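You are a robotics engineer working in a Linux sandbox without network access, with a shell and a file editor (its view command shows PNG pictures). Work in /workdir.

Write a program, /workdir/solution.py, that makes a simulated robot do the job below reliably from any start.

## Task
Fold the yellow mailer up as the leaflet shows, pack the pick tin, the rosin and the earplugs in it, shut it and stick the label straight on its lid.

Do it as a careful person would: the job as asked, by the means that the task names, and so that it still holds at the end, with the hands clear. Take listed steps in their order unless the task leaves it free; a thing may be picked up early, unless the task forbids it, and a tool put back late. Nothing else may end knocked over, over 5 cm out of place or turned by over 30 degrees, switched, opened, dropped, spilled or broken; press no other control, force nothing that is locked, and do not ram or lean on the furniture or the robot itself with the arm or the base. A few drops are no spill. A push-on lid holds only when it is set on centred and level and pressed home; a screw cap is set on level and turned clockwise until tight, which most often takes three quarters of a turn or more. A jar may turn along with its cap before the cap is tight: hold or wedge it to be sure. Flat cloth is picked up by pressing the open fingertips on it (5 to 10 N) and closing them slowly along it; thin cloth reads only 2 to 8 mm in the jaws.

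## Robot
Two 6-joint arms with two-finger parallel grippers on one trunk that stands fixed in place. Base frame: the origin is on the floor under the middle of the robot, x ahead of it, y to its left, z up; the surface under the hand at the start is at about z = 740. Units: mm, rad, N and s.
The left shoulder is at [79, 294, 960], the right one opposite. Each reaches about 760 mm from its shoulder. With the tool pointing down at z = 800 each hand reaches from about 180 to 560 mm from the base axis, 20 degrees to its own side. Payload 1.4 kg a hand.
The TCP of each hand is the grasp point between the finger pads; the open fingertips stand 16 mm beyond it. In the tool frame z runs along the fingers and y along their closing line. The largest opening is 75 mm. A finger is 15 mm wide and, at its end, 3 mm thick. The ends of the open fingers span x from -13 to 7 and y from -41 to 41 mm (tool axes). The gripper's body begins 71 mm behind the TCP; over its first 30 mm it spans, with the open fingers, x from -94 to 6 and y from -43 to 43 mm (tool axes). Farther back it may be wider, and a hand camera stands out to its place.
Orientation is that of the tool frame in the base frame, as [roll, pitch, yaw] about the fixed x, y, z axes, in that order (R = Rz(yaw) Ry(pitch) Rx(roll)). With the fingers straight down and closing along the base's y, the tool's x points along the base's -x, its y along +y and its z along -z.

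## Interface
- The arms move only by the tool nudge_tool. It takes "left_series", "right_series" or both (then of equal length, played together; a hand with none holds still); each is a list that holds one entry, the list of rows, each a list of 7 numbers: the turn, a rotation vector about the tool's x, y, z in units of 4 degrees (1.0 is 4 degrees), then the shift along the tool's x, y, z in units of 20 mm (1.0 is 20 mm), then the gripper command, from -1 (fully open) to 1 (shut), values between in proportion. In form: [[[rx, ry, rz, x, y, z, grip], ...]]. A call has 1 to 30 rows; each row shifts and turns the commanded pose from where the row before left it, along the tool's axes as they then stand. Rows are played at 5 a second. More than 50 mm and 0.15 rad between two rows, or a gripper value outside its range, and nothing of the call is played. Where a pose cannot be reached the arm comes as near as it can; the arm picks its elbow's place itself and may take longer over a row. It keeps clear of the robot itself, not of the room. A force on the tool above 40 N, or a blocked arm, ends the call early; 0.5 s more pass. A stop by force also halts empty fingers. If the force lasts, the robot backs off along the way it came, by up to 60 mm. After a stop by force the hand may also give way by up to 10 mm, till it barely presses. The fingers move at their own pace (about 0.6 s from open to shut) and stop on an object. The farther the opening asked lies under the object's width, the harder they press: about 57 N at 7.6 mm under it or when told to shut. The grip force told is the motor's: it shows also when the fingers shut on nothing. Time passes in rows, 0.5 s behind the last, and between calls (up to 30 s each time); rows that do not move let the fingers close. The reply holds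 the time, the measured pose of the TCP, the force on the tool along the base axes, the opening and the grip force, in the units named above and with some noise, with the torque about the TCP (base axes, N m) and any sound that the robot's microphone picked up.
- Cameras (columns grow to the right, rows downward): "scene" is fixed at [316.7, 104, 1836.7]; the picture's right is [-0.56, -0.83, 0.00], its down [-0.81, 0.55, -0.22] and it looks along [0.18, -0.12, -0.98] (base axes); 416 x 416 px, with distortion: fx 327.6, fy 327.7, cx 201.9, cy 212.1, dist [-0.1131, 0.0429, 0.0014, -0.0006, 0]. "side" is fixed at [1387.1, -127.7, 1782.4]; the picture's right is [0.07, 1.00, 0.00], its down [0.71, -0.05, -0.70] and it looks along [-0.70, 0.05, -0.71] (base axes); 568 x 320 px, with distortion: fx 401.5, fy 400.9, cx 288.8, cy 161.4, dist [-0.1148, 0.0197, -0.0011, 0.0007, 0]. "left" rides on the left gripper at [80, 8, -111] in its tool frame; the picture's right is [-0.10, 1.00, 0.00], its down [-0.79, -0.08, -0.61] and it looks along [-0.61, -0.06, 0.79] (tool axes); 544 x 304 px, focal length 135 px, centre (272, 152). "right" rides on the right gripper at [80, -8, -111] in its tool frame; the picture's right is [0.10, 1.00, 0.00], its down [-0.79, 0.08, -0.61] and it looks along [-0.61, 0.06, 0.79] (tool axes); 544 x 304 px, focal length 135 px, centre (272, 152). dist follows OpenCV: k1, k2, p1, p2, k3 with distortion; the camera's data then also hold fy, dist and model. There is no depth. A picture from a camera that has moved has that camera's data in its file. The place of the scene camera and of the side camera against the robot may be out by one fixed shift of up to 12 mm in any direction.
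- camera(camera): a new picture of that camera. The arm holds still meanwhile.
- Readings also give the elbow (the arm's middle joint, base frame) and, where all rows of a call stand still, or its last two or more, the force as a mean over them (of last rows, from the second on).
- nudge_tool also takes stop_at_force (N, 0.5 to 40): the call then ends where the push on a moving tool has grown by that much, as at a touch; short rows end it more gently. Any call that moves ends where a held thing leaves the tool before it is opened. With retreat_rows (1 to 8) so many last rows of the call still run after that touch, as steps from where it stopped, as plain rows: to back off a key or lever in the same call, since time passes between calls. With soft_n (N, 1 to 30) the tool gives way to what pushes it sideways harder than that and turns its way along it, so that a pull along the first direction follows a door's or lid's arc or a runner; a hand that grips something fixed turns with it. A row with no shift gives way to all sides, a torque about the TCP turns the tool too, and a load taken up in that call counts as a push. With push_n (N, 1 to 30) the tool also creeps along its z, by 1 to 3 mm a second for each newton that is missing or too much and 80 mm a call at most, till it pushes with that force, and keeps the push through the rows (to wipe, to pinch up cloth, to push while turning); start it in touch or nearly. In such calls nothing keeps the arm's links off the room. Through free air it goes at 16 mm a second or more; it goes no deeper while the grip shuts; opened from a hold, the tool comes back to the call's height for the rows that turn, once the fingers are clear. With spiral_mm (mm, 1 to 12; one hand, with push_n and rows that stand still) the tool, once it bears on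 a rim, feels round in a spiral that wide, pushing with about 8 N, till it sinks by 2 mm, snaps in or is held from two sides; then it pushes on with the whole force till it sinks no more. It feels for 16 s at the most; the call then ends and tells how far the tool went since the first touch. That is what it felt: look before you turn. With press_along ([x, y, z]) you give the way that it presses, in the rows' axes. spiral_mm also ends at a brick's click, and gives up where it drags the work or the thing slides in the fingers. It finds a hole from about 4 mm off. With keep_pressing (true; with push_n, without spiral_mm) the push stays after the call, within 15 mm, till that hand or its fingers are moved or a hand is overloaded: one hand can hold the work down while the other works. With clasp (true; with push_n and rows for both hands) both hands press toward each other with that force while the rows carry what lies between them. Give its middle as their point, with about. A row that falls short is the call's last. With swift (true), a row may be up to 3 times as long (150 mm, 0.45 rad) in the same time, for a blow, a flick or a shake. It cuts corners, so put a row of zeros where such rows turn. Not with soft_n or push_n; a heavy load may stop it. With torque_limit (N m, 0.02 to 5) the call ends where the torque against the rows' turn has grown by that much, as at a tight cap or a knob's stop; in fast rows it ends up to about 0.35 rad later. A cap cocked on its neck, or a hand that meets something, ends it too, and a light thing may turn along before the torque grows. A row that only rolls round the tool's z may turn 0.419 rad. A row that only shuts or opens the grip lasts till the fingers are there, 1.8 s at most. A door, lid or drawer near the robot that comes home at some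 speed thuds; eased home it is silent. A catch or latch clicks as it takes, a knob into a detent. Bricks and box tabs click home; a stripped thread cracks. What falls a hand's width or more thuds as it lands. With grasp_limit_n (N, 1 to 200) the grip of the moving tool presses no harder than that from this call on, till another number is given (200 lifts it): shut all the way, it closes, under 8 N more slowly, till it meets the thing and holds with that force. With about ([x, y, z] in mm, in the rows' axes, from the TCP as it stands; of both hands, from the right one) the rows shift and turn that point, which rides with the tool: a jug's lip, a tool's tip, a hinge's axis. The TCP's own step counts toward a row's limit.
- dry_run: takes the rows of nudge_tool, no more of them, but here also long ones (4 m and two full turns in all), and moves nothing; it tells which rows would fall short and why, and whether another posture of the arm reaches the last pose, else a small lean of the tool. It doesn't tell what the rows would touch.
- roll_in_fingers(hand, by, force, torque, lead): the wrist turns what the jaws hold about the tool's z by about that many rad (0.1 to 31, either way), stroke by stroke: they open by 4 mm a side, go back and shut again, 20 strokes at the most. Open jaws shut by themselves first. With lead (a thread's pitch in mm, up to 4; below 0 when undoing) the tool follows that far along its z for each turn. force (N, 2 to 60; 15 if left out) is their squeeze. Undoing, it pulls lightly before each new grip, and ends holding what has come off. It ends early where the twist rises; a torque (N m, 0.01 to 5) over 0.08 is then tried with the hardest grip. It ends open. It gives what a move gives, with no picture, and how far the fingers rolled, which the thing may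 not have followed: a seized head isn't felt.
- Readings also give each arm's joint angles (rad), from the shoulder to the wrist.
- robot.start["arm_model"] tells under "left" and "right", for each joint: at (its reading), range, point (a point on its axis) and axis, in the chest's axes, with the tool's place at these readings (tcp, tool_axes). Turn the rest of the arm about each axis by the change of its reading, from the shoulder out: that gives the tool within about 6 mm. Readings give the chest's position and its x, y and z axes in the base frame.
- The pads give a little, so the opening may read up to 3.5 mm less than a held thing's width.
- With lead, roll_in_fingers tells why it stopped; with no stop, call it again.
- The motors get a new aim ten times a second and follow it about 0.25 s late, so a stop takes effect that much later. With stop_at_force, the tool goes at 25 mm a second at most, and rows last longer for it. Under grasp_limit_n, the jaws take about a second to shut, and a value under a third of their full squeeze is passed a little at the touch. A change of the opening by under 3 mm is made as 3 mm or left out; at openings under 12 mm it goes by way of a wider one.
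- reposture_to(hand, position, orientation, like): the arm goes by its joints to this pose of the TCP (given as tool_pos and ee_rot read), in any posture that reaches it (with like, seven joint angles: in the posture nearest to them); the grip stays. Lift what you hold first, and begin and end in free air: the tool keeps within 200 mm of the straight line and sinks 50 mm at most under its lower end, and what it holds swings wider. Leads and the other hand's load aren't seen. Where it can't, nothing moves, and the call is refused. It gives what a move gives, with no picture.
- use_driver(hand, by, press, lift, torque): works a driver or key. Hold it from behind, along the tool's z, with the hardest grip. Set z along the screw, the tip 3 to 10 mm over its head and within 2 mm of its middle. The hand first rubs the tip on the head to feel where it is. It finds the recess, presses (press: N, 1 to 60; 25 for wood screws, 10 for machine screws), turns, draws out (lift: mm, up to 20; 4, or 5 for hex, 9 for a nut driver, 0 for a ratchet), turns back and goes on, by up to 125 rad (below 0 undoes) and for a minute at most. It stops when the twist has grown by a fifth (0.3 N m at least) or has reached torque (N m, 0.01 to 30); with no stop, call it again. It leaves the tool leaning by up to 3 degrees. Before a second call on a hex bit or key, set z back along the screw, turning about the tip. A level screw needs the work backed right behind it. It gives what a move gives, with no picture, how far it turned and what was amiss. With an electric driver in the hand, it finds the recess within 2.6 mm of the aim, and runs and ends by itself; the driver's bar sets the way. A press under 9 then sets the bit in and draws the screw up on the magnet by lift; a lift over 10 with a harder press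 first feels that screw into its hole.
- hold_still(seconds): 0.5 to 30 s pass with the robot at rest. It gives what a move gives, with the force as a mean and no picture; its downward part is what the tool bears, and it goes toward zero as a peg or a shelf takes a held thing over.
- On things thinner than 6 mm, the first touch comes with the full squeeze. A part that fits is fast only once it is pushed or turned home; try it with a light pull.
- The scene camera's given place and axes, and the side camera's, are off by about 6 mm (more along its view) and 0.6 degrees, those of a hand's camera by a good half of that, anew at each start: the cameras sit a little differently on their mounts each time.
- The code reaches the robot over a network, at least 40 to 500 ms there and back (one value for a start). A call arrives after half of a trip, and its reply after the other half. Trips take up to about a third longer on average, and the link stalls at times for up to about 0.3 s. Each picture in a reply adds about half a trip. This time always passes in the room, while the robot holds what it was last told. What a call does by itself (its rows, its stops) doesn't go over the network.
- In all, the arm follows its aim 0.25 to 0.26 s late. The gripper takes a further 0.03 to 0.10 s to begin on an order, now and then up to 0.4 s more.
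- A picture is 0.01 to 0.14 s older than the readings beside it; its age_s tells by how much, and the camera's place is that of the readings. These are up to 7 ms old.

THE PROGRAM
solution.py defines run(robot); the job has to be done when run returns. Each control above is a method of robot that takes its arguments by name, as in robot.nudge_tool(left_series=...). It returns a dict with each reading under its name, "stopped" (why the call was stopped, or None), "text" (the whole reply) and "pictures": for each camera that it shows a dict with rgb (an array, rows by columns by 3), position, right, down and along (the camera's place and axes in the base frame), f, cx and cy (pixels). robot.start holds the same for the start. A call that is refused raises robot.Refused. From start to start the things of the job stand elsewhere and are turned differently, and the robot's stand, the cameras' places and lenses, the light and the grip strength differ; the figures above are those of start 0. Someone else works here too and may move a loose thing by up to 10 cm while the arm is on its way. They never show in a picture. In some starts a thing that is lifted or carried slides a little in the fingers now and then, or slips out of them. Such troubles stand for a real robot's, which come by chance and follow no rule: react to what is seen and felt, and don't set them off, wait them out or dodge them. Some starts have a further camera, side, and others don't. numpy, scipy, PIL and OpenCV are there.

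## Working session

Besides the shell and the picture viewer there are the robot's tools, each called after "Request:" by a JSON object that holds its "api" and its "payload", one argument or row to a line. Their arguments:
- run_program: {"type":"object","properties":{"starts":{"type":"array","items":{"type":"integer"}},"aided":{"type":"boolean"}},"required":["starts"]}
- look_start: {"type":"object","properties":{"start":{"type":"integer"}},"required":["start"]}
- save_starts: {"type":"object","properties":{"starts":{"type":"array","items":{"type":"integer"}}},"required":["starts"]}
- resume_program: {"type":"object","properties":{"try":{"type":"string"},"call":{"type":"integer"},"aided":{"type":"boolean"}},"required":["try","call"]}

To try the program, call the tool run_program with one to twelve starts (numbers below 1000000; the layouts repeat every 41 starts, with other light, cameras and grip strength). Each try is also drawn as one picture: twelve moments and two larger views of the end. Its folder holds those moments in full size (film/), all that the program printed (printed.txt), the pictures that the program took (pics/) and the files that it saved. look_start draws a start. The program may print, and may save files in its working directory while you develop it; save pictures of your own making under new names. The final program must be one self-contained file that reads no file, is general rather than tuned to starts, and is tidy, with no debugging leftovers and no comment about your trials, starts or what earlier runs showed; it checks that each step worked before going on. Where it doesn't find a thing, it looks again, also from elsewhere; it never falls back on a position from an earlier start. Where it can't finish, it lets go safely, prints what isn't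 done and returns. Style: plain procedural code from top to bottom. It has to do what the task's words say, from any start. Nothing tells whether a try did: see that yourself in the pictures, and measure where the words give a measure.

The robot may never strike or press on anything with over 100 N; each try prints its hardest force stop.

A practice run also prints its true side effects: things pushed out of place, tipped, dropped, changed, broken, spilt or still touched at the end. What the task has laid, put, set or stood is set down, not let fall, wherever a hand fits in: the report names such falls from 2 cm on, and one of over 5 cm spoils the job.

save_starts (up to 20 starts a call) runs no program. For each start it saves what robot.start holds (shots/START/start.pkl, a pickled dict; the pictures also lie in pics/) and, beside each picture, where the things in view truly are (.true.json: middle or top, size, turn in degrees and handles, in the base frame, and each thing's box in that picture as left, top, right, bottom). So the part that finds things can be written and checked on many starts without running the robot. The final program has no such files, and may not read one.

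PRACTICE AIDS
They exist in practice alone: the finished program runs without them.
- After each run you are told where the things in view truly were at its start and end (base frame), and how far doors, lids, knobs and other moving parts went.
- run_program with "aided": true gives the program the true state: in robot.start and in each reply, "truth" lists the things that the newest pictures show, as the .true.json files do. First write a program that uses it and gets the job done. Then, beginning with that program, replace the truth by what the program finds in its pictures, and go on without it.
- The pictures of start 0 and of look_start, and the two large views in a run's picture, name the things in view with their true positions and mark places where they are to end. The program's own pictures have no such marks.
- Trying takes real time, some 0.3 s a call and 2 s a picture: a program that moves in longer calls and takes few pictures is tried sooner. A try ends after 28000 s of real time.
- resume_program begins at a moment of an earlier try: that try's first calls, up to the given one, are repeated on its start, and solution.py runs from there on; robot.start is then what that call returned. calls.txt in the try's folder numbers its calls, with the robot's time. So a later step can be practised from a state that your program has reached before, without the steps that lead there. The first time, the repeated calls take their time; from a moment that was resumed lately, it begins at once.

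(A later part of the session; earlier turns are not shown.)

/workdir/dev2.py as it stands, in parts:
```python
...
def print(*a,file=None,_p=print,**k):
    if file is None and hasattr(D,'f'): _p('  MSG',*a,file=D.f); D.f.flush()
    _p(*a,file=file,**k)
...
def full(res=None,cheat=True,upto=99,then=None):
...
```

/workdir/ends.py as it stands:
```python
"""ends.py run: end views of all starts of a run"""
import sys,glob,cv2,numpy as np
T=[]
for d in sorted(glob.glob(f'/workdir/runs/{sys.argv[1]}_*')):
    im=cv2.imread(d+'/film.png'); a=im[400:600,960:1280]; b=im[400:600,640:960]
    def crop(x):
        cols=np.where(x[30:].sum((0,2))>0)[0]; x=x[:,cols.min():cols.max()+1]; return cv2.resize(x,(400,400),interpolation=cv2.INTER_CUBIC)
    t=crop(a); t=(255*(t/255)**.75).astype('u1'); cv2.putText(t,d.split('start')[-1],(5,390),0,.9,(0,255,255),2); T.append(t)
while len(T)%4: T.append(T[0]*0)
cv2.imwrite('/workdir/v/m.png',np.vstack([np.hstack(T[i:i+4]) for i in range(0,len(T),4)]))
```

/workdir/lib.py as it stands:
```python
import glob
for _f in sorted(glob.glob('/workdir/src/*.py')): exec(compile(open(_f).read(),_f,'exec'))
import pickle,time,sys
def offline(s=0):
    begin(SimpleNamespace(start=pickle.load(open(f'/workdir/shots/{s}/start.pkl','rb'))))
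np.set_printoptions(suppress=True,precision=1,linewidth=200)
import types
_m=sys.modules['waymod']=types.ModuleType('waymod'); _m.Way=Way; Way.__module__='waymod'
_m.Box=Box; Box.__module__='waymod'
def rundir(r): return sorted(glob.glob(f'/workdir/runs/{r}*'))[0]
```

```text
truly, at the start (base frame, mm): yellow mailer middle [368.0, 55.0, 741.0], turned -128.0 degrees; pick tin middle [287.0, 335.0, 748.0], turned -101.0 degrees; yellow mailer inside top [372.0, 52.0, 743.0], turned -128.0 degrees; rosin middle [507.0, 436.0, 748.0], turned -21.0 degrees; earplugs middle [379.0, 386.0, 748.0], turned -89.0 degrees; label middle [384.0, -346.0, 815.0], turned -105.0 degrees; yellow mailer right front ear middle [216.0, 13.0, 741.0], turned to -0.0 degrees (shut 90.0, open 0.0); yellow mailer right outer wall middle [282.0, -56.0, 741.0], turned to -0.0 degrees (shut 90.0, open 0.0); yellow mailer right wall top middle [257.0, -88.0, 741.0], turned to 0.0 degrees (shut 90.0, open 0.0); yellow mailer front wall middle [293.0, 114.0, 741.0], turned to 0.0 degrees (shut 90.0, open 0.0); yellow mailer right inner wall middle [233.0, -119.0, 741.0], turned to 0.0 degrees (shut 90.0, open 0.0); yellow mailer right back ear middle [365.0, -103.0, 741.0], turned to 0.0 degrees (shut 90.0, open 0.0); yellow mailer back wall middle [444.0, -5.0, 741.0], turned to -0.0 degrees (shut 90.0, open 0.0); yellow mailer left front ear middle [372.0, 212.0, 741.0], turned to -0.0 degrees (shut 90.0, open 0.0); yellow mailer right lid wing middle [444.0, -157.0, 741.0], turned to 0.0 degrees (shut 90.0, open 0.0); yellow mailer left outer wall middle [455.0, 165.0, 741.0], turned to -0.0 degrees (shut 90.0, open 0.0)
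truly, at the end (base frame, mm): yellow mailer middle [381.0, -25.0, 741.0], turned -70.0 degrees; pick tin middle [390.0, -52.0, 751.0], turned -161.0 degrees; yellow mailer inside top [385.0, -24.0, 743.0], turned -70.0 degrees; rosin middle [376.0, 13.0, 751.0], turned 18.0 degrees; earplugs middle [399.0, -39.0, 768.0], turned 19.0 degrees; label middle [392.0, -44.0, 815.0], turned -70.0 degrees; yellow mailer left wall top middle [347.0, 69.0, 816.0], turned to 77.2 degrees (shut 90.0, open 0.0); yellow mailer right wall top middle [415.0, -119.0, 815.0], turned to 93.7 degrees (shut 90.0, open 0.0); yellow mailer right front ear middle [384.0, -130.0, 777.0], turned to 89.5 degrees (shut 90.0, open 0.0); yellow mailer left back ear middle [377.0, 80.0, 777.0], turned to 89.6 degrees (shut 90.0, open 0.0); yellow mailer left outer wall middle [346.0, 72.0, 779.0], turned to 89.8 degrees (shut 90.0, open 0.0); yellow mailer left lid wing middle [351.0, 63.0, 786.0], turned to 89.2 degrees (shut 90.0, open 0.0); label feeder middle [420.0, -356.0, 777.0], turned -105.0 degrees; yellow mailer right outer wall middle [416.0, -122.0, 779.0], turned to 89.7 degrees (shut 90.0, open 0.0); yellow mailer left inner wall middle [348.0, 66.0, 781.0], turned to 102.1 degrees (shut 90.0, open 0.0); yellow mailer right lid wing middle [414.0, -111.0, 786.0], turned to 89.8 degrees (shut 90.0, open 0.0)
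truly, parts that move: yellow mailer right front ear turns from 90 (shut) to 0 (open) degrees: -0 at the start, -19.9 to 139.8 on the way, 89.5 at the end; yellow mailer right outer wall turns from 90 (shut) to 0 (open) degrees: -0 at the start, -0 to 90.4 on the way, 89.7 at the end; yellow mailer right wall top turns from 90 (shut) to 0 (open) degrees: 0 at the start, -2.8 to 93.9 on the way, 93.7 at the end; yellow mailer front wall turns from 90 (shut) to 0 (open) degrees: 0 at the start, 0 to 140.6 on the way, 89.4 at the end; yellow mailer right inner wall turns from 90 (shut) to 0 (open) degrees: 0 at the start, 0 to 137.9 on the way, 85.8 at the end; yellow mailer right back ear turns from 90 (shut) to 0 (open) degrees: 0 at the start, -1.1 to 146.4 on the way, 89.5 at the end; yellow mailer back wall turns from 90 (shut) to 0 (open) degrees: -0 at the start, -0 to 141.7 on the way, 90.9 at the end; yellow mailer left front ear turns from 90 (shut) to 0 (open) degrees: -0 at the start, -1.2 to 150.9 on the way, 89.5 at the end

start 139: the program ran to its end; ended at 1535 s after 784 calls; force stops 0; side effects: none; picture: runs/097_start139/film.png
truly, at the start (base frame, mm): yellow mailer middle [380.0, -100.0, 741.0], turned -123.0 degrees; pick tin middle [282.0, 254.0, 748.0], turned -104.0 degrees; yellow mailer inside top [383.0, -102.0, 743.0], turned -123.0 degrees; rosin middle [507.0, 278.0, 748.0], turned 97.0 degrees; earplugs middle [373.0, 177.0, 748.0], turned -109.0 degrees; label middle [385.0, -474.0, 815.0], turned -119.0 degrees; yellow mailer front wall middle [300.0, -47.0, 741.0], turned to 0.0 degrees (shut 90.0, open 0.0); yellow mailer left front ear middle [370.0, 58.0, 741.0], turned to -0.0 degrees (shut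 90.0, open 0.0); yellow mailer right front ear middle [232.0, -153.0, 741.0], turned to -0.0 degrees (shut 90.0, open 0.0); yellow mailer right outer wall middle [303.0, -217.0, 741.0], turned to -0.0 degrees (shut 90.0, open 0.0); yellow mailer right wall top middle [281.0, -251.0, 741.0], turned to 0.0 degrees (shut 90.0, open 0.0); yellow mailer back wall middle [460.0, -152.0, 741.0], turned to -0.0 degrees (shut 90.0, open 0.0); yellow mailer right back ear middle [390.0, -257.0, 741.0], turned to 0.0 degrees (shut 90.0, open 0.0); yellow mailer left outer wall middle [457.0, 18.0, 741.0], turned to -0.0 degrees (shut 90.0, open 0.0); yellow mailer left wall top middle [479.0, 52.0, 741.0], turned to 0.0 degrees (shut 90.0, open 0.0); yellow mailer right inner wall middle [259.0, -284.0, 741.0], turned to 0.0 degrees (shut 90.0, open 0.0)
truly, at the end (base frame, mm): yellow mailer middle [388.0, -29.0, 741.0], turned -71.0 degrees; pick tin middle [404.0, -57.0, 751.0], turned 18.0 degrees; yellow mailer inside top [391.0, -27.0, 743.0], turned -71.0 degrees; rosin middle [390.0, 3.0, 751.0], turned -162.0 degrees; earplugs middle [401.0, -47.0, 768.0], turned -162.0 degrees; label middle [392.0, -50.0, 815.0], turned -72.0 degrees; yellow mailer left wall top middle [355.0, 66.0, 816.0], turned to 88.3 degrees (shut 90.0, open 0.0); yellow mailer right wall top middle [420.0, -124.0, 816.0], turned to 86.7 degrees (shut 90.0, open 0.0); yellow mailer right front ear middle [389.0, -134.0, 777.0], turned to 89.5 degrees (shut 90.0, open 0.0); yellow mailer left back ear middle [386.0, 76.0, 777.0], turned to 89.5 degrees (shut 90.0, open 0.0); yellow mailer right outer wall middle [421.0, -127.0, 779.0], turned to 89.6 degrees (shut 90.0, open 0.0); yellow mailer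 left outer wall middle [354.0, 69.0, 779.0], turned to 89.6 degrees (shut 90.0, open 0.0); yellow mailer left lid wing middle [360.0, 57.0, 786.0], turned to 93.3 degrees (shut 90.0, open 0.0); yellow mailer right lid wing middle [419.0, -114.0, 786.0], turned to 91.8 degrees (shut 90.0, open 0.0); yellow mailer right inner wall middle [419.0, -120.0, 779.0], turned to 92.7 degrees (shut 90.0, open 0.0); yellow mailer left inner wall middle [357.0, 63.0, 779.0], turned to 91.1 degrees (shut 90.0, open 0.0)
truly, parts that move: yellow mailer front wall turns from 90 (shut) to 0 (open) degrees: 0 at the start, 0 to 141.3 on the way, 89.4 at the end; yellow mailer left front ear turns from 90 (shut) to 0 (open) degrees: -0 at the start, -1.2 to 145.4 on the way, 89.5 at the end; yellow mailer right front ear turns from 90 (shut) to 0 (open) degrees: -0 at the start, -21.9 to 146.9 on the way, 89.5 at the end; yellow mailer right outer wall turns from 90 (shut) to 0 (open) degrees: -0 at the start, -1.9 to 90.4 on the way, 89.6 at the end; yellow mailer right wall top turns from 90 (shut) to 0 (open) degrees: 0 at the start, -2.7 to 87.8 on the way, 86.7 at the end; yellow mailer back wall turns from 90 (shut) to 0 (open) degrees: -0 at the start, -0.1 to 142.1 on the way, 91 at the end; yellow mailer right back ear turns from 90 (shut) to 0 (open) degrees: 0 at the start, -1.1 to 145 on the way, 89.5 at the end; yellow mailer left outer wall turns from 90 (shut) to 0 (open) degrees: -0 at the start, -0.1 to 91.3 on the way, 89.6 at the end

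start 140: the program ran to its end; ended at 1720 s after 790 calls; force stops 0; side effects: none; picture: runs/097_start140/film.png
truly, at the start (base frame, mm): yellow mailer middle [404.0, 3.0, 741.0], turned -137.0 degrees; pick tin middle [322.0, 296.0, 748.0], turned -94.0 degrees; yellow mailer inside top [406.0, 0.0, 743.0], turned -137.0 degrees; rosin middle [532.0, 328.0, 748.0], turned 37.0 degrees; earplugs middle [414.0, 283.0, 748.0], turned -89.0 degrees; label middle [381.0, -405.0, 815.0], turned -88.0 degrees; yellow mailer left front ear middle [431.0, 159.0, 741.0], turned to -0.0 degrees (shut 90.0, open 0.0); yellow mailer front wall middle [338.0, 73.0, 741.0], turned to 0.0 degrees (shut 90.0, open 0.0); yellow mailer right outer wall middle [301.0, -93.0, 741.0], turned to -0.0 degrees (shut 90.0, open 0.0); yellow mailer right wall top middle [272.0, -121.0, 741.0], turned to 0.0 degrees (shut 90.0, open 0.0); yellow mailer right front ear middle [247.0, -14.0, 741.0], turned to -0.0 degrees (shut 90.0, open 0.0); yellow mailer right inner wall middle [243.0, -148.0, 741.0], turned to 0.0 degrees (shut 90.0, open 0.0); yellow mailer right back ear middle [376.0, -152.0, 741.0], turned to 0.0 degrees (shut 90.0, open 0.0); yellow mailer left outer wall middle [506.0, 99.0, 741.0], turned to -0.0 degrees (shut 90.0, open 0.0); yellow mailer left wall top middle [536.0, 127.0, 741.0], turned to 0.0 degrees (shut 90.0, open 0.0); yellow mailer left inner wall middle [565.0, 154.0, 741.0], turned to 0.0 degrees (shut 90.0, open 0.0)
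truly, at the end (base frame, mm): yellow mailer middle [385.0, -25.0, 741.0], turned -67.0 degrees; pick tin middle [403.0, -46.0, 751.0], turned 24.0 degrees; yellow mailer inside top [389.0, -23.0, 743.0], turned -67.0 degrees; rosin middle [379.0, 14.0, 751.0], turned 21.0 degrees; earplugs middle [407.0, -36.0, 768.0], turned 24.0 degrees; label middle [392.0, -41.0, 815.0], turned -67.0 degrees; yellow mailer left wall top middle [346.0, 68.0, 816.0], turned to 86.2 degrees (shut 90.0, open 0.0); yellow mailer right wall top middle [424.0, -117.0, 816.0], turned to 88.5 degrees (shut 90.0, open 0.0); yellow mailer left back ear middle [375.0, 80.0, 777.0], turned to 89.5 degrees (shut 90.0, open 0.0); yellow mailer right front ear middle [394.0, -130.0, 777.0], turned to 89.5 degrees (shut 90.0, open 0.0); yellow mailer left outer wall middle [345.0, 71.0, 779.0], turned to 89.6 degrees (shut 90.0, open 0.0); yellow mailer left lid wing middle [351.0, 61.0, 786.0], turned to 89.2 degrees (shut 90.0, open 0.0); yellow mailer left inner wall middle [347.0, 64.0, 780.0], turned to 93.2 degrees (shut 90.0, open 0.0); yellow mailer right outer wall middle [425.0, -120.0, 779.0], turned to 89.6 degrees (shut 90.0, open 0.0); yellow mailer right lid wing middle [422.0, -107.0, 786.0], turned to 93.3 degrees (shut 90.0, open 0.0); yellow mailer right inner wall middle [422.0, -114.0, 779.0], turned to 91.0 degrees (shut 90.0, open 0.0)
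truly, parts that move: yellow mailer left front ear turns from 90 (shut) to 0 (open) degrees: -0 at the start, -1.2 to 146 on the way, 89.5 at the end; yellow mailer front wall turns from 90 (shut) to 0 (open) degrees: 0 at the start, 0 to 141.6 on the way, 89.4 at the end; yellow mailer right outer wall turns from 90 (shut) to 0 (open) degrees: -0 at the start, -0 to 90.4 on the way, 89.6 at the end; yellow mailer right wall top turns from 90 (shut) to 0 (open) degrees: 0 at the start, -2.7 to 89.6 on the way, 88.5 at the end; yellow mailer right front ear turns from 90 (shut) to 0 (open) degrees: -0 at the start, -24.3 to 146.5 on the way, 89.5 at the end; yellow mailer right inner wall turns from 90 (shut) to 0 (open) degrees: 0 at the start, 0 to 138.9 on the way, 91 at the end; yellow mailer right back ear turns from 90 (shut) to 0 (open) degrees: 0 at the start, -1.1 to 149.6 on the way, 89.5 at the end; yellow mailer left outer wall turns from 90 (shut) to 0 (open) degrees: -0 at the start, -0.2 to 90.6 on the way, 89.6 at the end

start 141: the program ran to its end; ended at 1646 s after 742 calls; force stops 4, the hardest at 40 N; side effects: none; picture: runs/097_start141/film.png
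truly, at the start (base frame, mm): yellow mailer middle [419.0, -24.0, 741.0], turned -107.0 degrees; pick tin middle [315.0, 361.0, 748.0], turned -82.0 degrees; yellow mailer inside top [423.0, -25.0, 743.0], turned -107.0 degrees; rosin middle [547.0, 400.0, 748.0], turned 3.0 degrees; earplugs middle [433.0, 296.0, 748.0], turned -71.0 degrees; label middle [412.0, -400.0, 815.0], turned -101.0 degrees; label feeder middle [449.0, -407.0, 777.0], turned -101.0 degrees; yellow mailer left front ear middle [366.0, 125.0, 741.0], turned to -0.0 degrees (shut 90.0, open 0.0); yellow mailer left inner wall middle [484.0, 187.0, 741.0], turned to 0.0 degrees (shut 90.0, open 0.0); yellow mailer left wall top middle [473.0, 149.0, 741.0], turned to 0.0 degrees (shut 90.0, open 0.0); yellow mailer left outer wall middle [461.0, 110.0, 741.0], turned to -0.0 degrees (shut 90.0, open 0.0); yellow mailer right inner wall middle [354.0, -235.0, 741.0], turned to 0.0 degrees (shut 90.0, open 0.0); yellow mailer front wall middle [328.0, 4.0, 741.0], turned to 0.0 degrees (shut 90.0, open 0.0); yellow mailer right wall top middle [366.0, -197.0, 741.0], turned to 0.0 degrees (shut 90.0, open 0.0); yellow mailer right outer wall middle [378.0, -158.0, 741.0], turned to -0.0 degrees (shut 90.0, open 0.0); yellow mailer left back ear middle [547.0, 69.0, 741.0], turned to 0.0 degrees (shut 90.0, open 0.0)
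truly, at the end (base frame, mm): yellow mailer middle [383.0, -18.0, 741.0], turned -66.0 degrees; pick tin middle [404.0, -43.0, 751.0], turned 23.0 degrees; rosin middle [375.0, 15.0, 751.0], turned 24.0 degrees; earplugs middle [407.0, -33.0, 768.0], turned 22.0 degrees; label middle [394.0, -38.0, 815.0], turned -66.0 degrees; yellow mailer left wall top middle [341.0, 73.0, 816.0], turned to 78.0 degrees (shut 90.0, open 0.0); yellow mailer right wall top middle [424.0, -110.0, 816.0], turned to 82.9 degrees (shut 90.0, open 0.0); yellow mailer left back ear middle [370.0, 86.0, 777.0], turned to 89.6 degrees (shut 90.0, open 0.0); yellow mailer right front ear middle [394.0, -123.0, 777.0], turned to 89.5 degrees (shut 90.0, open 0.0); yellow mailer left outer wall middle [340.0, 76.0, 779.0], turned to 89.7 degrees (shut 90.0, open 0.0); yellow mailer left lid wing middle [347.0, 65.0, 786.0], turned to 92.4 degrees (shut 90.0, open 0.0); yellow mailer left inner wall middle [343.0, 69.0, 780.0], turned to 101.3 degrees (shut 90.0, open 0.0); yellow mailer right outer wall middle [425.0, -113.0, 779.0], turned to 89.7 degrees (shut 90.0, open 0.0); yellow mailer right lid wing middle [422.0, -102.0, 786.0], turned to 89.2 degrees (shut 90.0, open 0.0); yellow mailer right inner wall middle [422.0, -106.0, 780.0], turned to 96.5 degrees (shut 90.0, open 0.0); yellow mailer left front ear middle [311.0, 59.0, 777.0], turned to 89.5 degrees (shut 90.0, open 0.0)
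truly, parts that move: yellow mailer left front ear turns from 90 (shut) to 0 (open) degrees: -0 at the start, -1.2 to 147.3 on the way, 89.5 at the end; yellow mailer left inner wall turns from 90 (shut) to 0 (open) degrees: 0 at the start, 0 to 129.5 on the way, 101.3 at the end; yellow mailer left wall top turns from 90 (shut) to 0 (open) degrees: 0 at the start, -2.7 to 79.1 on the way, 78 at the end; yellow mailer left outer wall turns from 90 (shut) to 0 (open) degrees: -0 at the start, -0 to 92.1 on the way, 89.7 at the end; yellow mailer right inner wall turns from 90 (shut) to 0 (open) degrees: 0 at the start, -0.1 to 138.9 on the way, 96.5 at the end; yellow mailer front wall turns from 90 (shut) to 0 (open) degrees: 0 at the start, 0 to 141.2 on the way, 89.4 at the end; yellow mailer right wall top turns from 90 (shut) to 0 (open) degrees: 0 at the start, -2.6 to 83.1 on the way, 82.9 at the end; yellow mailer right outer wall turns from 90 (shut) to 0 (open) degrees: -0 at the start, -0 to 90.4 on the way, 89.7 at the end
folding in the right back ear: stopped in row 3 (right hand): the force on the tool passed its limit at 40 N (the readings are from after the stop); the commanded pose is now the measured one
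folding in the right back ear: stopped in row 2 (right hand): the force on the tool passed its limit at 40 N (the readings are from after the stop); the commanded pose is now the measured one
folding in the right back ear: stopped in row 1 (right hand): the force on the tool passed its limit at 40 N (the readings are from after the stop); the commanded pose is now the measured one
```

```bash
cd /workdir; python ends.py 097; ls runs/097_start141 runs/097_start141/pics | head -20; ls runs/097_start141/pics | wc -l; head -5 runs/097_start141/calls.txt | cut -c1-200; grep -n -i "stop" runs/097_start141/calls.txt | cut -c1-220
```

```text
runs/097_start141:
calls.txt
film
film.png
pics
printed.txt
solution.py

runs/097_start141/pics:
000_left.json
000_left.png
000_right.json
000_right.png
000_scene.json
000_scene.png
000_side.json
000_side.png
003_scene.json
003_scene.png
005_left.json
228
1 2.1 s nudge_tool
2 4.1 s nudge_tool
3 4.3 s camera
4 7.5 s nudge_tool
5 7.8 s camera
```

View /workdir/v/m.png

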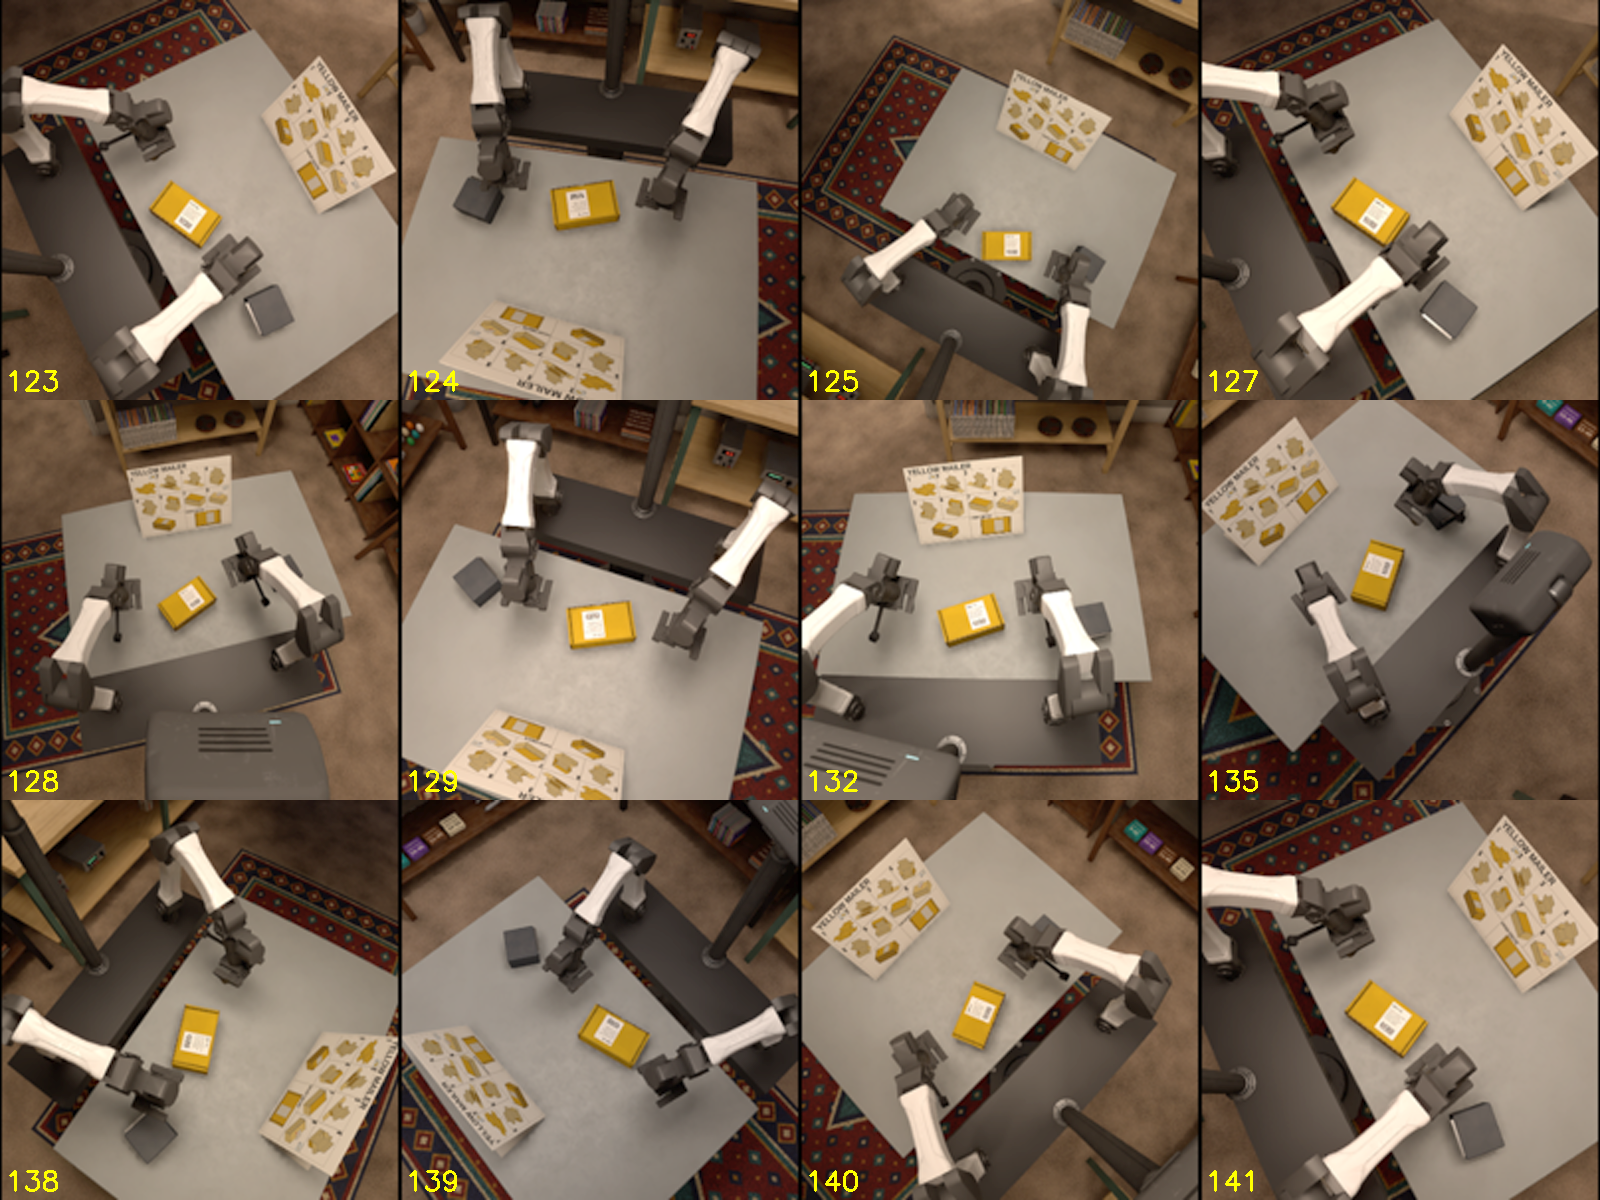

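```bash
cd /workdir; cat > inbox.py <<'E'
"""inbox.py run starts..: scene pictures of the last third, cut round the box"""
import sys,glob,cv2,json,numpy as np
rows=[]
for s in sys.argv[2:]:
    d=f'/workdir/runs/{sys.argv[1]}_start{s}/pics/'; F=sorted(glob.glob(d+'*_left.png'),key=lambda f:int(f.split('/')[-1].split('_')[0])); T=[]
    best=[]
    for f in F[-16:]:
        im=cv2.imread(f); h=cv2.cvtColor(im,cv2.COLOR_BGR2HSV)[:200]; y=cv2.morphologyEx(((h[...,0]>12)&(h[...,0]<34)&(h[...,1]>170)).astype('u1'),cv2.MORPH_CLOSE,np.ones((45,45)))>0
        best.append((int(((h[...,0]>45)&(h[...,0]<85)&(h[...,1]>70)&y).sum()),f))
    ok=[f for n,f in best if n>40][-2:]
    for f in ok:
        im=cv2.imread(f); im=(255*(im/255)**.7).astype('u1'); cv2.putText(im,s+' '+f.split('/')[-1],(5,295),0,.6,(0,255,255),2); T.append(im)
    rows.append(np.hstack((T+[np.zeros((304,544,3),'u1')]*2)[:2]))
cv2.imwrite('/workdir/v/m.png',np.vstack(rows))
E
python inbox.py 097 124 129 132; sed -n '/^def bend_over/,/^def fold_ear/p' src/40_fold.py; grep -n -B1 -A3 "^TUCKING" src/40_fold.py; ls runs/097_start141/pics | grep png | tr '\n' ' ' | cut -c1-1500
```

```text
def bend_over(hand, name, behind, top, run_up=22):
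    """Push a flap far over with the shut fingers and keep it there until its crease has given."""
    start = S.mailer[name]
    travel(hand, backed_off(behind(start - run_up), 45), SHUT)
    move(hand, backed_off(behind(start - run_up), 33), step=6, rest=1)
    settle(hand, 4)
    move(hand, behind(start - run_up), step=12, rest=1)
    move(hand, *[behind(angle, 1.5) for angle in np.linspace(start, top, int((top - start) / 8) + 2)], step=10, rest=2)
    wait(10)
    move(hand, *map(behind, range(top - 10, 64, -12)), backed_off(behind(66), 50), step=15)
    S.mailer[name] = 88


def hold_bottom(hand, force=18):
    x, roll = (14, 12) if hand == 'left' else (-5, 0)
    hold(hand, spot(x, SIDE[hand] * (22 if S.latched else 38), CARD), facing(hand, -90, 30, roll), force)


def fold_ear(hand, wall):
299-# For the ears of each wall: where the fingertips push, and the hand's angles at 0 and at 145 degrees.
300:TUCKING = {'back': (82, (-15, 5, -60), (15, 20, -60)), 'front': (-72, (-80, 45, 30), (-84, 50, 0))}
301-
302-
303-def bend_over(hand, name, behind, top, run_up=22):
000_left.png 000_right.png 000_scene.png 000_side.png 003_scene.png 005_left.png 009_right.png 013_left.png 016_left.png 018_left.png 021_left.png 023_left.png 026_left.png 029_left.png 033_right.png 035_right.png 038_right.png 041_right.png 043_right.png 046_right.png 049_right.png 053_right.png 057_left.png 059_left.png 061_left.png 064_left.png 066_left.png 068_left.png 071_left.png 073_left.png 075_left.png 086_left.png 088_left.png 091_left.png 094_left.png 095_right.png 121_left.png 122_right.png 140_left.png 141_right.png 167_left.png 168_right.png 185_left.png 186_right.png 200_left.png 201_right.png 224_left.png 225_right.png 241_left.png 242_right.png 257_left.png 258_right.png 275_left.png 276_right.png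 294_left.png 295_right.png 313_left.png 314_right.png 332_left.png 333_right.png 351_left.png 352_right.png 364_left.png 365_right.png 382_left.png 383_right.png 399_left.png 400_right.png 412_left.png 413_right.png 436_left.png 437_right.png 456_left.png 457_right.png 504_left.png 505_right.png 528_left.png 529_right.png 549_left.png 550_right.png 583_left.png 584_right.png 586_left.png 588_left.png 604_left.png 605_right.png 607_left.png 609_left.png 624_left.png 625_right.png 627_left.png 629_left.png 644_left.png 645_right.png 665_left.png 666_right.png 684_left.png 685_right.png 701_left.png 712_right.png 717_right.png 724_left.png 725_right.png 741_left.png 742_right.png 758_left.png 759_right.png 761_right.png 763_right.png 768_right.png 784_left.png 785_righ
```

View /workdir/v/m.png

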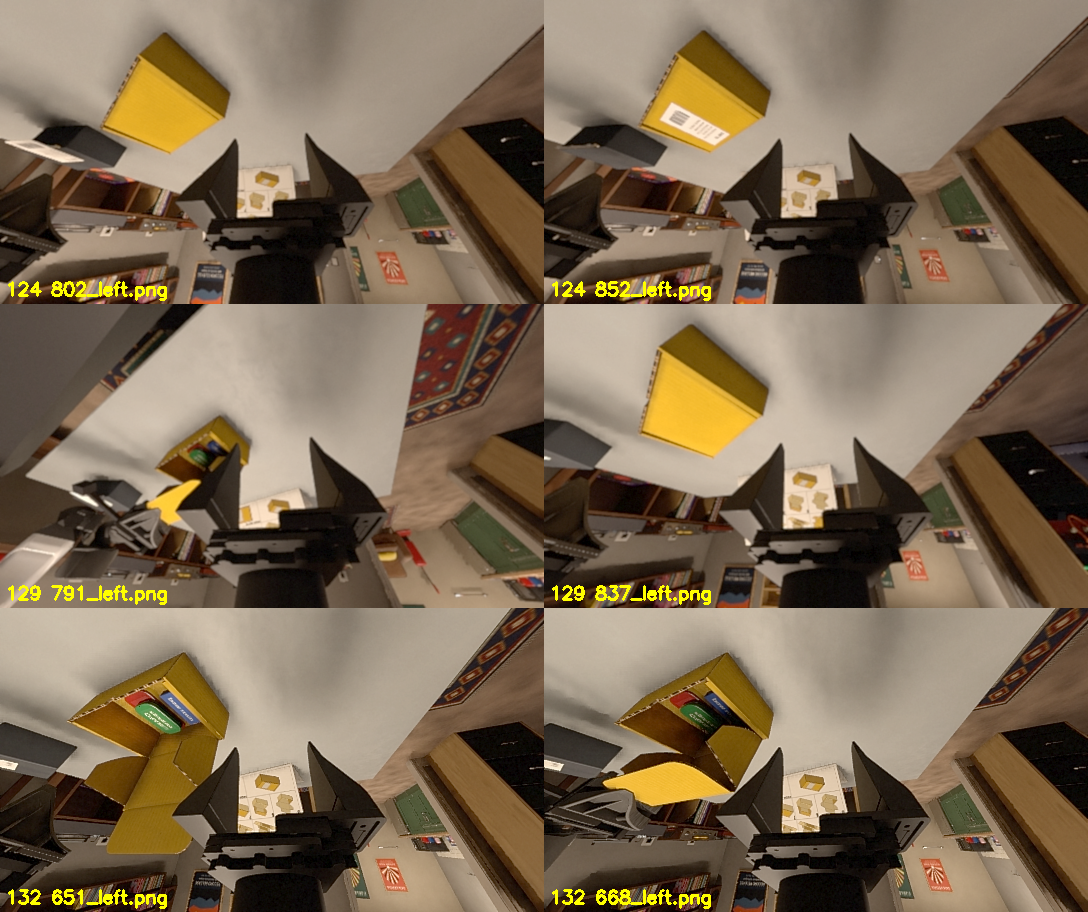

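```bash
cd /workdir; python - <<'E'
import glob,cv2,numpy as np
def L(f,t):
    im=cv2.imread(f); im=(255*(im/255)**.7).astype('u1'); cv2.putText(im,t+' '+f.split('/')[-1],(5,295),0,.6,(0,255,255),2); return im
T=[]
for s,k in(('124',-8),('129',-8)):
    F=sorted(glob.glob(f'/workdir/runs/097_start{s}/pics/*_left.png')); print([f.split('/')[-1][:3] for f in F[-12:]]); T.append(L(F[k],s))
for n in ('276','295','314','333'): T.append(L(f'/workdir/runs/097_start141/pics/{n}_right.png','141'))
cv2.imwrite('/workdir/v/m.png',np.vstack([np.hstack(T[i:i+2]) for i in range(0,6,2)]))
E
sed -n '255,345p' runs/097_start141/calls.txt | awk '{printf "%s:%s%s ",$1,$2,($4=="nudge_tool"?"":substr($4,1,3))}'
```

```text
['668', '684', '687', '690', '707', '728', '748', '763', '785', '802', '832', '852']
['723', '727', '746', '750', '771', '775', '791', '815', '819', '837', '870', '890']
255:519.4 256:520.6 257:523.0 258:528.9 259:530.2 260:531.2 261:532.6 262:534.1 263:536.1 264:537.6 265:540.1 266:544.1 267:545.0rep 268:551.1 269:552.1rep 270:552.3cam 271:552.8cam 272:557.3 273:558.5 274:560.9 275:566.8 276:568.2 277:569.4 278:570.3 279:571.6 280:573.2 281:575.2 282:576.6 283:579.0 284:582.8 285:583.8rep 286:589.9 287:590.9rep 288:591.1cam 289:591.6cam 290:596.2 291:597.4 292:599.8 293:605.7 294:607.0 295:608.2 296:609.4 297:610.5 298:612.0 299:617.5 300:628.2hol 301:631.2 302:633.1 303:634.3 304:638.5 305:641.8 306:642.0cam 307:642.5cam 308:646.3 309:648.3 310:649.4 311:651.4 312:652.6 313:653.8 314:655.4 315:656.5 316:658.5 317:660.5 318:660.7cam 319:661.1cam 320:665.5 321:666.7 322:669.0 323:674.9 324:676.3 325:677.4 326:678.6 327:680.1 328:685.7 329:696.5hol 330:699.5 331:701.5 332:702.6 333:706.8 334:710.9 335:711.2cam 336:711.6cam 337:717.0 338:718.1 339:720.6 340:726.6 341:728.0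 342:729.2 343:730.7 344:735.9 345:746.7hol 
```

View /workdir/v/m.png

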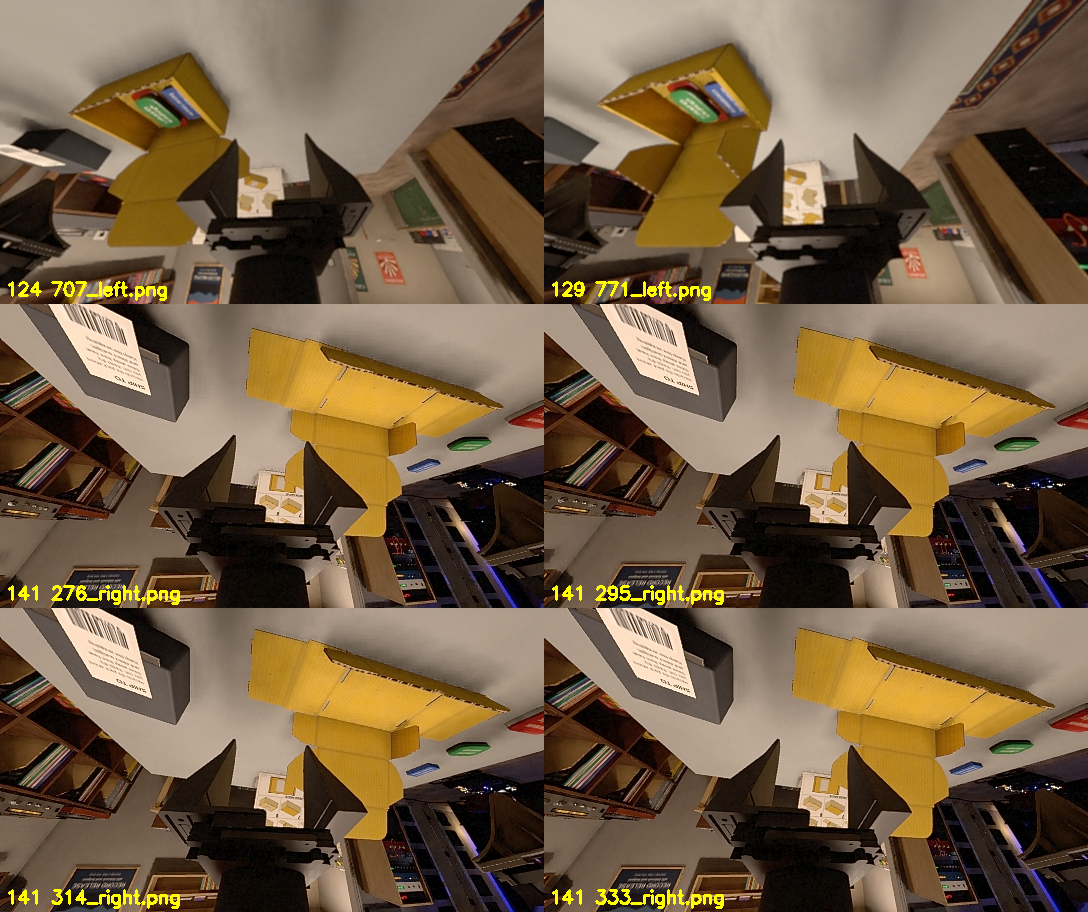

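```bash
cd /workdir; cat > solution.py <<'E'
exec(open('/workdir/dev2.py').read())
run=full(cheat=False,upto=3)
E
cat tr.py | head -30
```

```text
"""tr.py run a b [creases]: per-call trace (tip in the true mailer's frame, miss to goal, force)"""
exec(open('/workdir/dev2.py').read())
T,S.arm=pickle.load(open(rundir(sys.argv[1])+'/trace.pkl','rb')); a,b=map(int,sys.argv[2:4]); prev=None
I=lambda v:','.join(str(int(round(x))) for x in v)
for e in T:
    if a<=e['n']<=b:
        m=e['m']; R=rot_z(-m['yaw']); o=vec(m['x'],m['y'],TABLE); out=[str(e['n']),'>'.join(e['st'].split('>')[1:3] or [e['st']])[:30].ljust(30),f"({m['x']:.0f},{m['y']:.0f},{m['yaw']:.0f})"+(f"t{e['tilt']}" if e['tilt'] else '')+(f"z{e['z']-741:.0f}" if e['z']>742 else '')]
        out+=[f'{AB(k)}{m[k]:.0f}' for k in CREASES if (abs(m[k]-prev['m'][k])>1.5 if prev else abs(m[k])>3)]
        for h in HANDS:
            d=e[h]
            if prev is None or np.abs(d['q']-prev[h]['q']).max()>.002 or abs(d['o']-prev[h]['o'])>1:
                t,r,_=forward(h,d['q']); g,gr,_=forward(h,d['goal']); p=t+r@TIP
                out.append(f"| {h[0]} {I(R@(p-o))} e{I(R@(p-g-gr@TIP))} r{np.degrees(np.linalg.norm(to_vector(r@gr.T))):.0f} F{I(-R@d['f'])} o{d['o']:.0f}")
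        print(*out,file=sys.stdout); prev=e
```

Request:
{"api": "run_program", "payload": {
  "starts": [141,133],
  "aided": true
}}

```text
start 141: the program ran to its end; ended at 704 s after 330 calls; force stops 0; side effects: none; picture: runs/098_start141/film.png
truly, at the start (base frame, mm): yellow mailer middle [419.0, -24.0, 741.0], turned -107.0 degrees; pick tin middle [315.0, 361.0, 748.0], turned -82.0 degrees; yellow mailer inside top [423.0, -25.0, 743.0], turned -107.0 degrees; rosin middle [547.0, 400.0, 748.0], turned 3.0 degrees; earplugs middle [433.0, 296.0, 748.0], turned -71.0 degrees; label middle [412.0, -400.0, 815.0], turned -101.0 degrees; label feeder middle [449.0, -407.0, 777.0], turned -101.0 degrees; yellow mailer left front ear middle [366.0, 125.0, 741.0], turned to -0.0 degrees (shut 90.0, open 0.0); yellow mailer left inner wall middle [484.0, 187.0, 741.0], turned to 0.0 degrees (shut 90.0, open 0.0); yellow mailer left wall top middle [473.0, 149.0, 741.0], turned to 0.0 degrees (shut 90.0, open 0.0); yellow mailer left outer wall middle [461.0, 110.0, 741.0], turned to -0.0 degrees (shut 90.0, open 0.0); yellow mailer right inner wall middle [354.0, -235.0, 741.0], turned to 0.0 degrees (shut 90.0, open 0.0); yellow mailer front wall middle [328.0, 4.0, 741.0], turned to 0.0 degrees (shut 90.0, open 0.0); yellow mailer right wall top middle [366.0, -197.0, 741.0], turned to 0.0 degrees (shut 90.0, open 0.0); yellow mailer right outer wall middle [378.0, -158.0, 741.0], turned to -0.0 degrees (shut 90.0, open 0.0); yellow mailer left back ear middle [547.0, 69.0, 741.0], turned to 0.0 degrees (shut 90.0, open 0.0)
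truly, at the end (base frame, mm): yellow mailer middle [400.0, 9.0, 741.0], turned -86.0 degrees; pick tin middle [315.0, 362.0, 748.0], turned -82.0 degrees; yellow mailer inside top [404.0, 9.0, 743.0], turned -86.0 degrees; rosin middle [547.0, 400.0, 748.0], turned 3.0 degrees; earplugs middle [420.0, 364.0, 748.0], turned -71.0 degrees; label middle [412.0, -400.0, 815.0], turned -101.0 degrees; yellow mailer left lid wing middle [476.0, 134.0, 870.0], turned to -16.0 degrees (shut 90.0, open 0.0); yellow mailer right lid wing middle [487.0, -104.0, 871.0], turned to 0.0 degrees (shut 90.0, open 0.0); yellow mailer left inner wall middle [383.0, 229.0, 742.0], turned to 0.0 degrees (shut 90.0, open 0.0); yellow mailer left wall top middle [386.0, 189.0, 742.0], turned to -0.0 degrees (shut 90.0, open 0.0); yellow mailer left back ear middle [430.0, 113.0, 780.0], turned to 87.7 degrees (shut 90.0, open 0.0); yellow mailer right inner wall middle [417.0, -211.0, 742.0], turned to 0.0 degrees (shut 90.0, open 0.0); yellow mailer left front ear middle [357.0, 107.0, 779.0], turned to 87.3 degrees (shut 90.0, open 0.0); yellow mailer right wall top middle [414.0, -171.0, 742.0], turned to -0.0 degrees (shut 90.0, open 0.0); yellow mailer right front ear middle [372.0, -95.0, 779.0], turned to 86.1 degrees (shut 90.0, open 0.0); yellow mailer right back ear middle [446.0, -91.0, 780.0], turned to 83.0 degrees (shut 90.0, open 0.0)
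truly, parts that move: yellow mailer left front ear turns from 90 (shut) to 0 (open) degrees: -0 at the start, -1.2 to 146.6 on the way, 87.3 at the end; yellow mailer left inner wall turns from 90 (shut) to 0 (open) degrees: 0 at the start, 0 to 0.1 on the way, 0 at the end; yellow mailer left wall top turns from 90 (shut) to 0 (open) degrees: 0 at the start, -0.1 to 0 on the way, -0 at the end; yellow mailer left outer wall turns from 90 (shut) to 0 (open) degrees: -0 at the start, -0.1 to 0.3 on the way, 0 at the end; yellow mailer right inner wall turns from 90 (shut) to 0 (open) degrees: 0 at the start, 0 to 0 on the way, 0 at the end; yellow mailer front wall turns from 90 (shut) to 0 (open) degrees: 0 at the start, 0 to 141.6 on the way, 84.7 at the end; yellow mailer right wall top turns from 90 (shut) to 0 (open) degrees: 0 at the start, 0 to 0.2 on the way, -0 at the end; yellow mailer right outer wall turns from 90 (shut) to 0 (open) degrees: -0 at the start, -0 to 0.7 on the way, 0 at the end

start 133: the program ran to its end; ended at 801 s after 404 calls; force stops 0; side effects: none; picture: runs/098_start133/film.png
truly, at the start (base frame, mm): yellow mailer middle [307.0, -142.0, 741.0], turned -112.0 degrees; pick tin middle [220.0, 281.0, 748.0], turned -74.0 degrees; yellow mailer inside top [311.0, -143.0, 743.0], turned -112.0 degrees; rosin middle [422.0, 276.0, 748.0], turned -66.0 degrees; earplugs middle [327.0, 264.0, 748.0], turned -73.0 degrees; label middle [334.0, -427.0, 815.0], turned -56.0 degrees; yellow mailer left inner wall middle [391.0, 62.0, 741.0], turned to 0.0 degrees (shut 90.0, open 0.0); yellow mailer left front ear middle [268.0, 11.0, 741.0], turned to -0.0 degrees (shut 90.0, open 0.0); yellow mailer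 left wall top middle [376.0, 25.0, 741.0], turned to 0.0 degrees (shut 90.0, open 0.0); yellow mailer front wall middle [219.0, -105.0, 741.0], turned to 0.0 degrees (shut 90.0, open 0.0); yellow mailer back wall middle [396.0, -178.0, 741.0], turned to -0.0 degrees (shut 90.0, open 0.0); yellow mailer left outer wall middle [361.0, -12.0, 741.0], turned to -0.0 degrees (shut 90.0, open 0.0); yellow mailer left back ear middle [443.0, -61.0, 741.0], turned to 0.0 degrees (shut 90.0, open 0.0); yellow mailer right outer wall middle [253.0, -272.0, 741.0], turned to -0.0 degrees (shut 90.0, open 0.0); yellow mailer right front ear middle [171.0, -222.0, 741.0], turned to -0.0 degrees (shut 90.0, open 0.0); yellow mailer right back ear middle [346.0, -295.0, 741.0], turned to 0.0 degrees (shut 90.0, open 0.0)
truly, at the end (base frame, mm): yellow mailer middle [411.0, 3.0, 741.0], turned -90.0 degrees; pick tin middle [340.0, 360.0, 748.0], turned -40.0 degrees; yellow mailer inside top [415.0, 3.0, 743.0], turned -90.0 degrees; rosin middle [552.0, 360.0, 748.0], turned -66.0 degrees; earplugs middle [454.0, 362.0, 748.0], turned -73.0 degrees; label middle [334.0, -427.0, 815.0], turned -56.0 degrees; yellow mailer right lid wing middle [494.0, -117.0, 871.0], turned to 0.0 degrees (shut 90.0, open 0.0); yellow mailer left lid wing middle [498.0, 122.0, 870.0], turned to -11.6 degrees (shut 90.0, open 0.0); yellow mailer right inner wall middle [412.0, -218.0, 742.0], turned to 0.0 degrees (shut 90.0, open 0.0); yellow mailer left inner wall middle [411.0, 223.0, 742.0], turned to 0.1 degrees (shut 90.0, open 0.0); yellow mailer right wall top middle [412.0, -178.0, 742.0], turned to -0.0 degrees (shut 90.0, open 0.0); yellow mailer left wall top middle [411.0, 184.0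, 742.0], turned to -0.1 degrees (shut 90.0, open 0.0); yellow mailer right front ear middle [377.0, -98.0, 779.0], turned to 87.7 degrees (shut 90.0, open 0.0); yellow mailer left front ear middle [376.0, 106.0, 779.0], turned to 82.7 degrees (shut 90.0, open 0.0); yellow mailer right back ear middle [450.0, -96.0, 781.0], turned to 91.6 degrees (shut 90.0, open 0.0); yellow mailer left back ear middle [450.0, 104.0, 781.0], turned to 87.9 degrees (shut 90.0, open 0.0)
truly, parts that move: yellow mailer left inner wall turns from 90 (shut) to 0 (open) degrees: 0 at the start, 0 to 0.1 on the way, 0.1 at the end; yellow mailer left front ear turns from 90 (shut) to 0 (open) degrees: -0 at the start, -1.2 to 139.3 on the way, 82.7 at the end; yellow mailer left wall top turns from 90 (shut) to 0 (open) degrees: 0 at the start, -0.1 to 0.9 on the way, -0.1 at the end; yellow mailer front wall turns from 90 (shut) to 0 (open) degrees: 0 at the start, 0 to 143.4 on the way, 85.8 at the end; yellow mailer back wall turns from 90 (shut) to 0 (open) degrees: -0 at the start, -0.4 to 141.4 on the way, 80.5 at the end; yellow mailer left outer wall turns from 90 (shut) to 0 (open) degrees: -0 at the start, -0 to 1.9 on the way, 0 at the end; yellow mailer left back ear turns from 90 (shut) to 0 (open) degrees: 0 at the start, -9.4 to 147.7 on the way, 87.9 at the end; yellow mailer right outer wall turns from 90 (shut) to 0 (open) degrees: -0 at the start, -0.9 to 0.5 on the way, 0 at the end
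```

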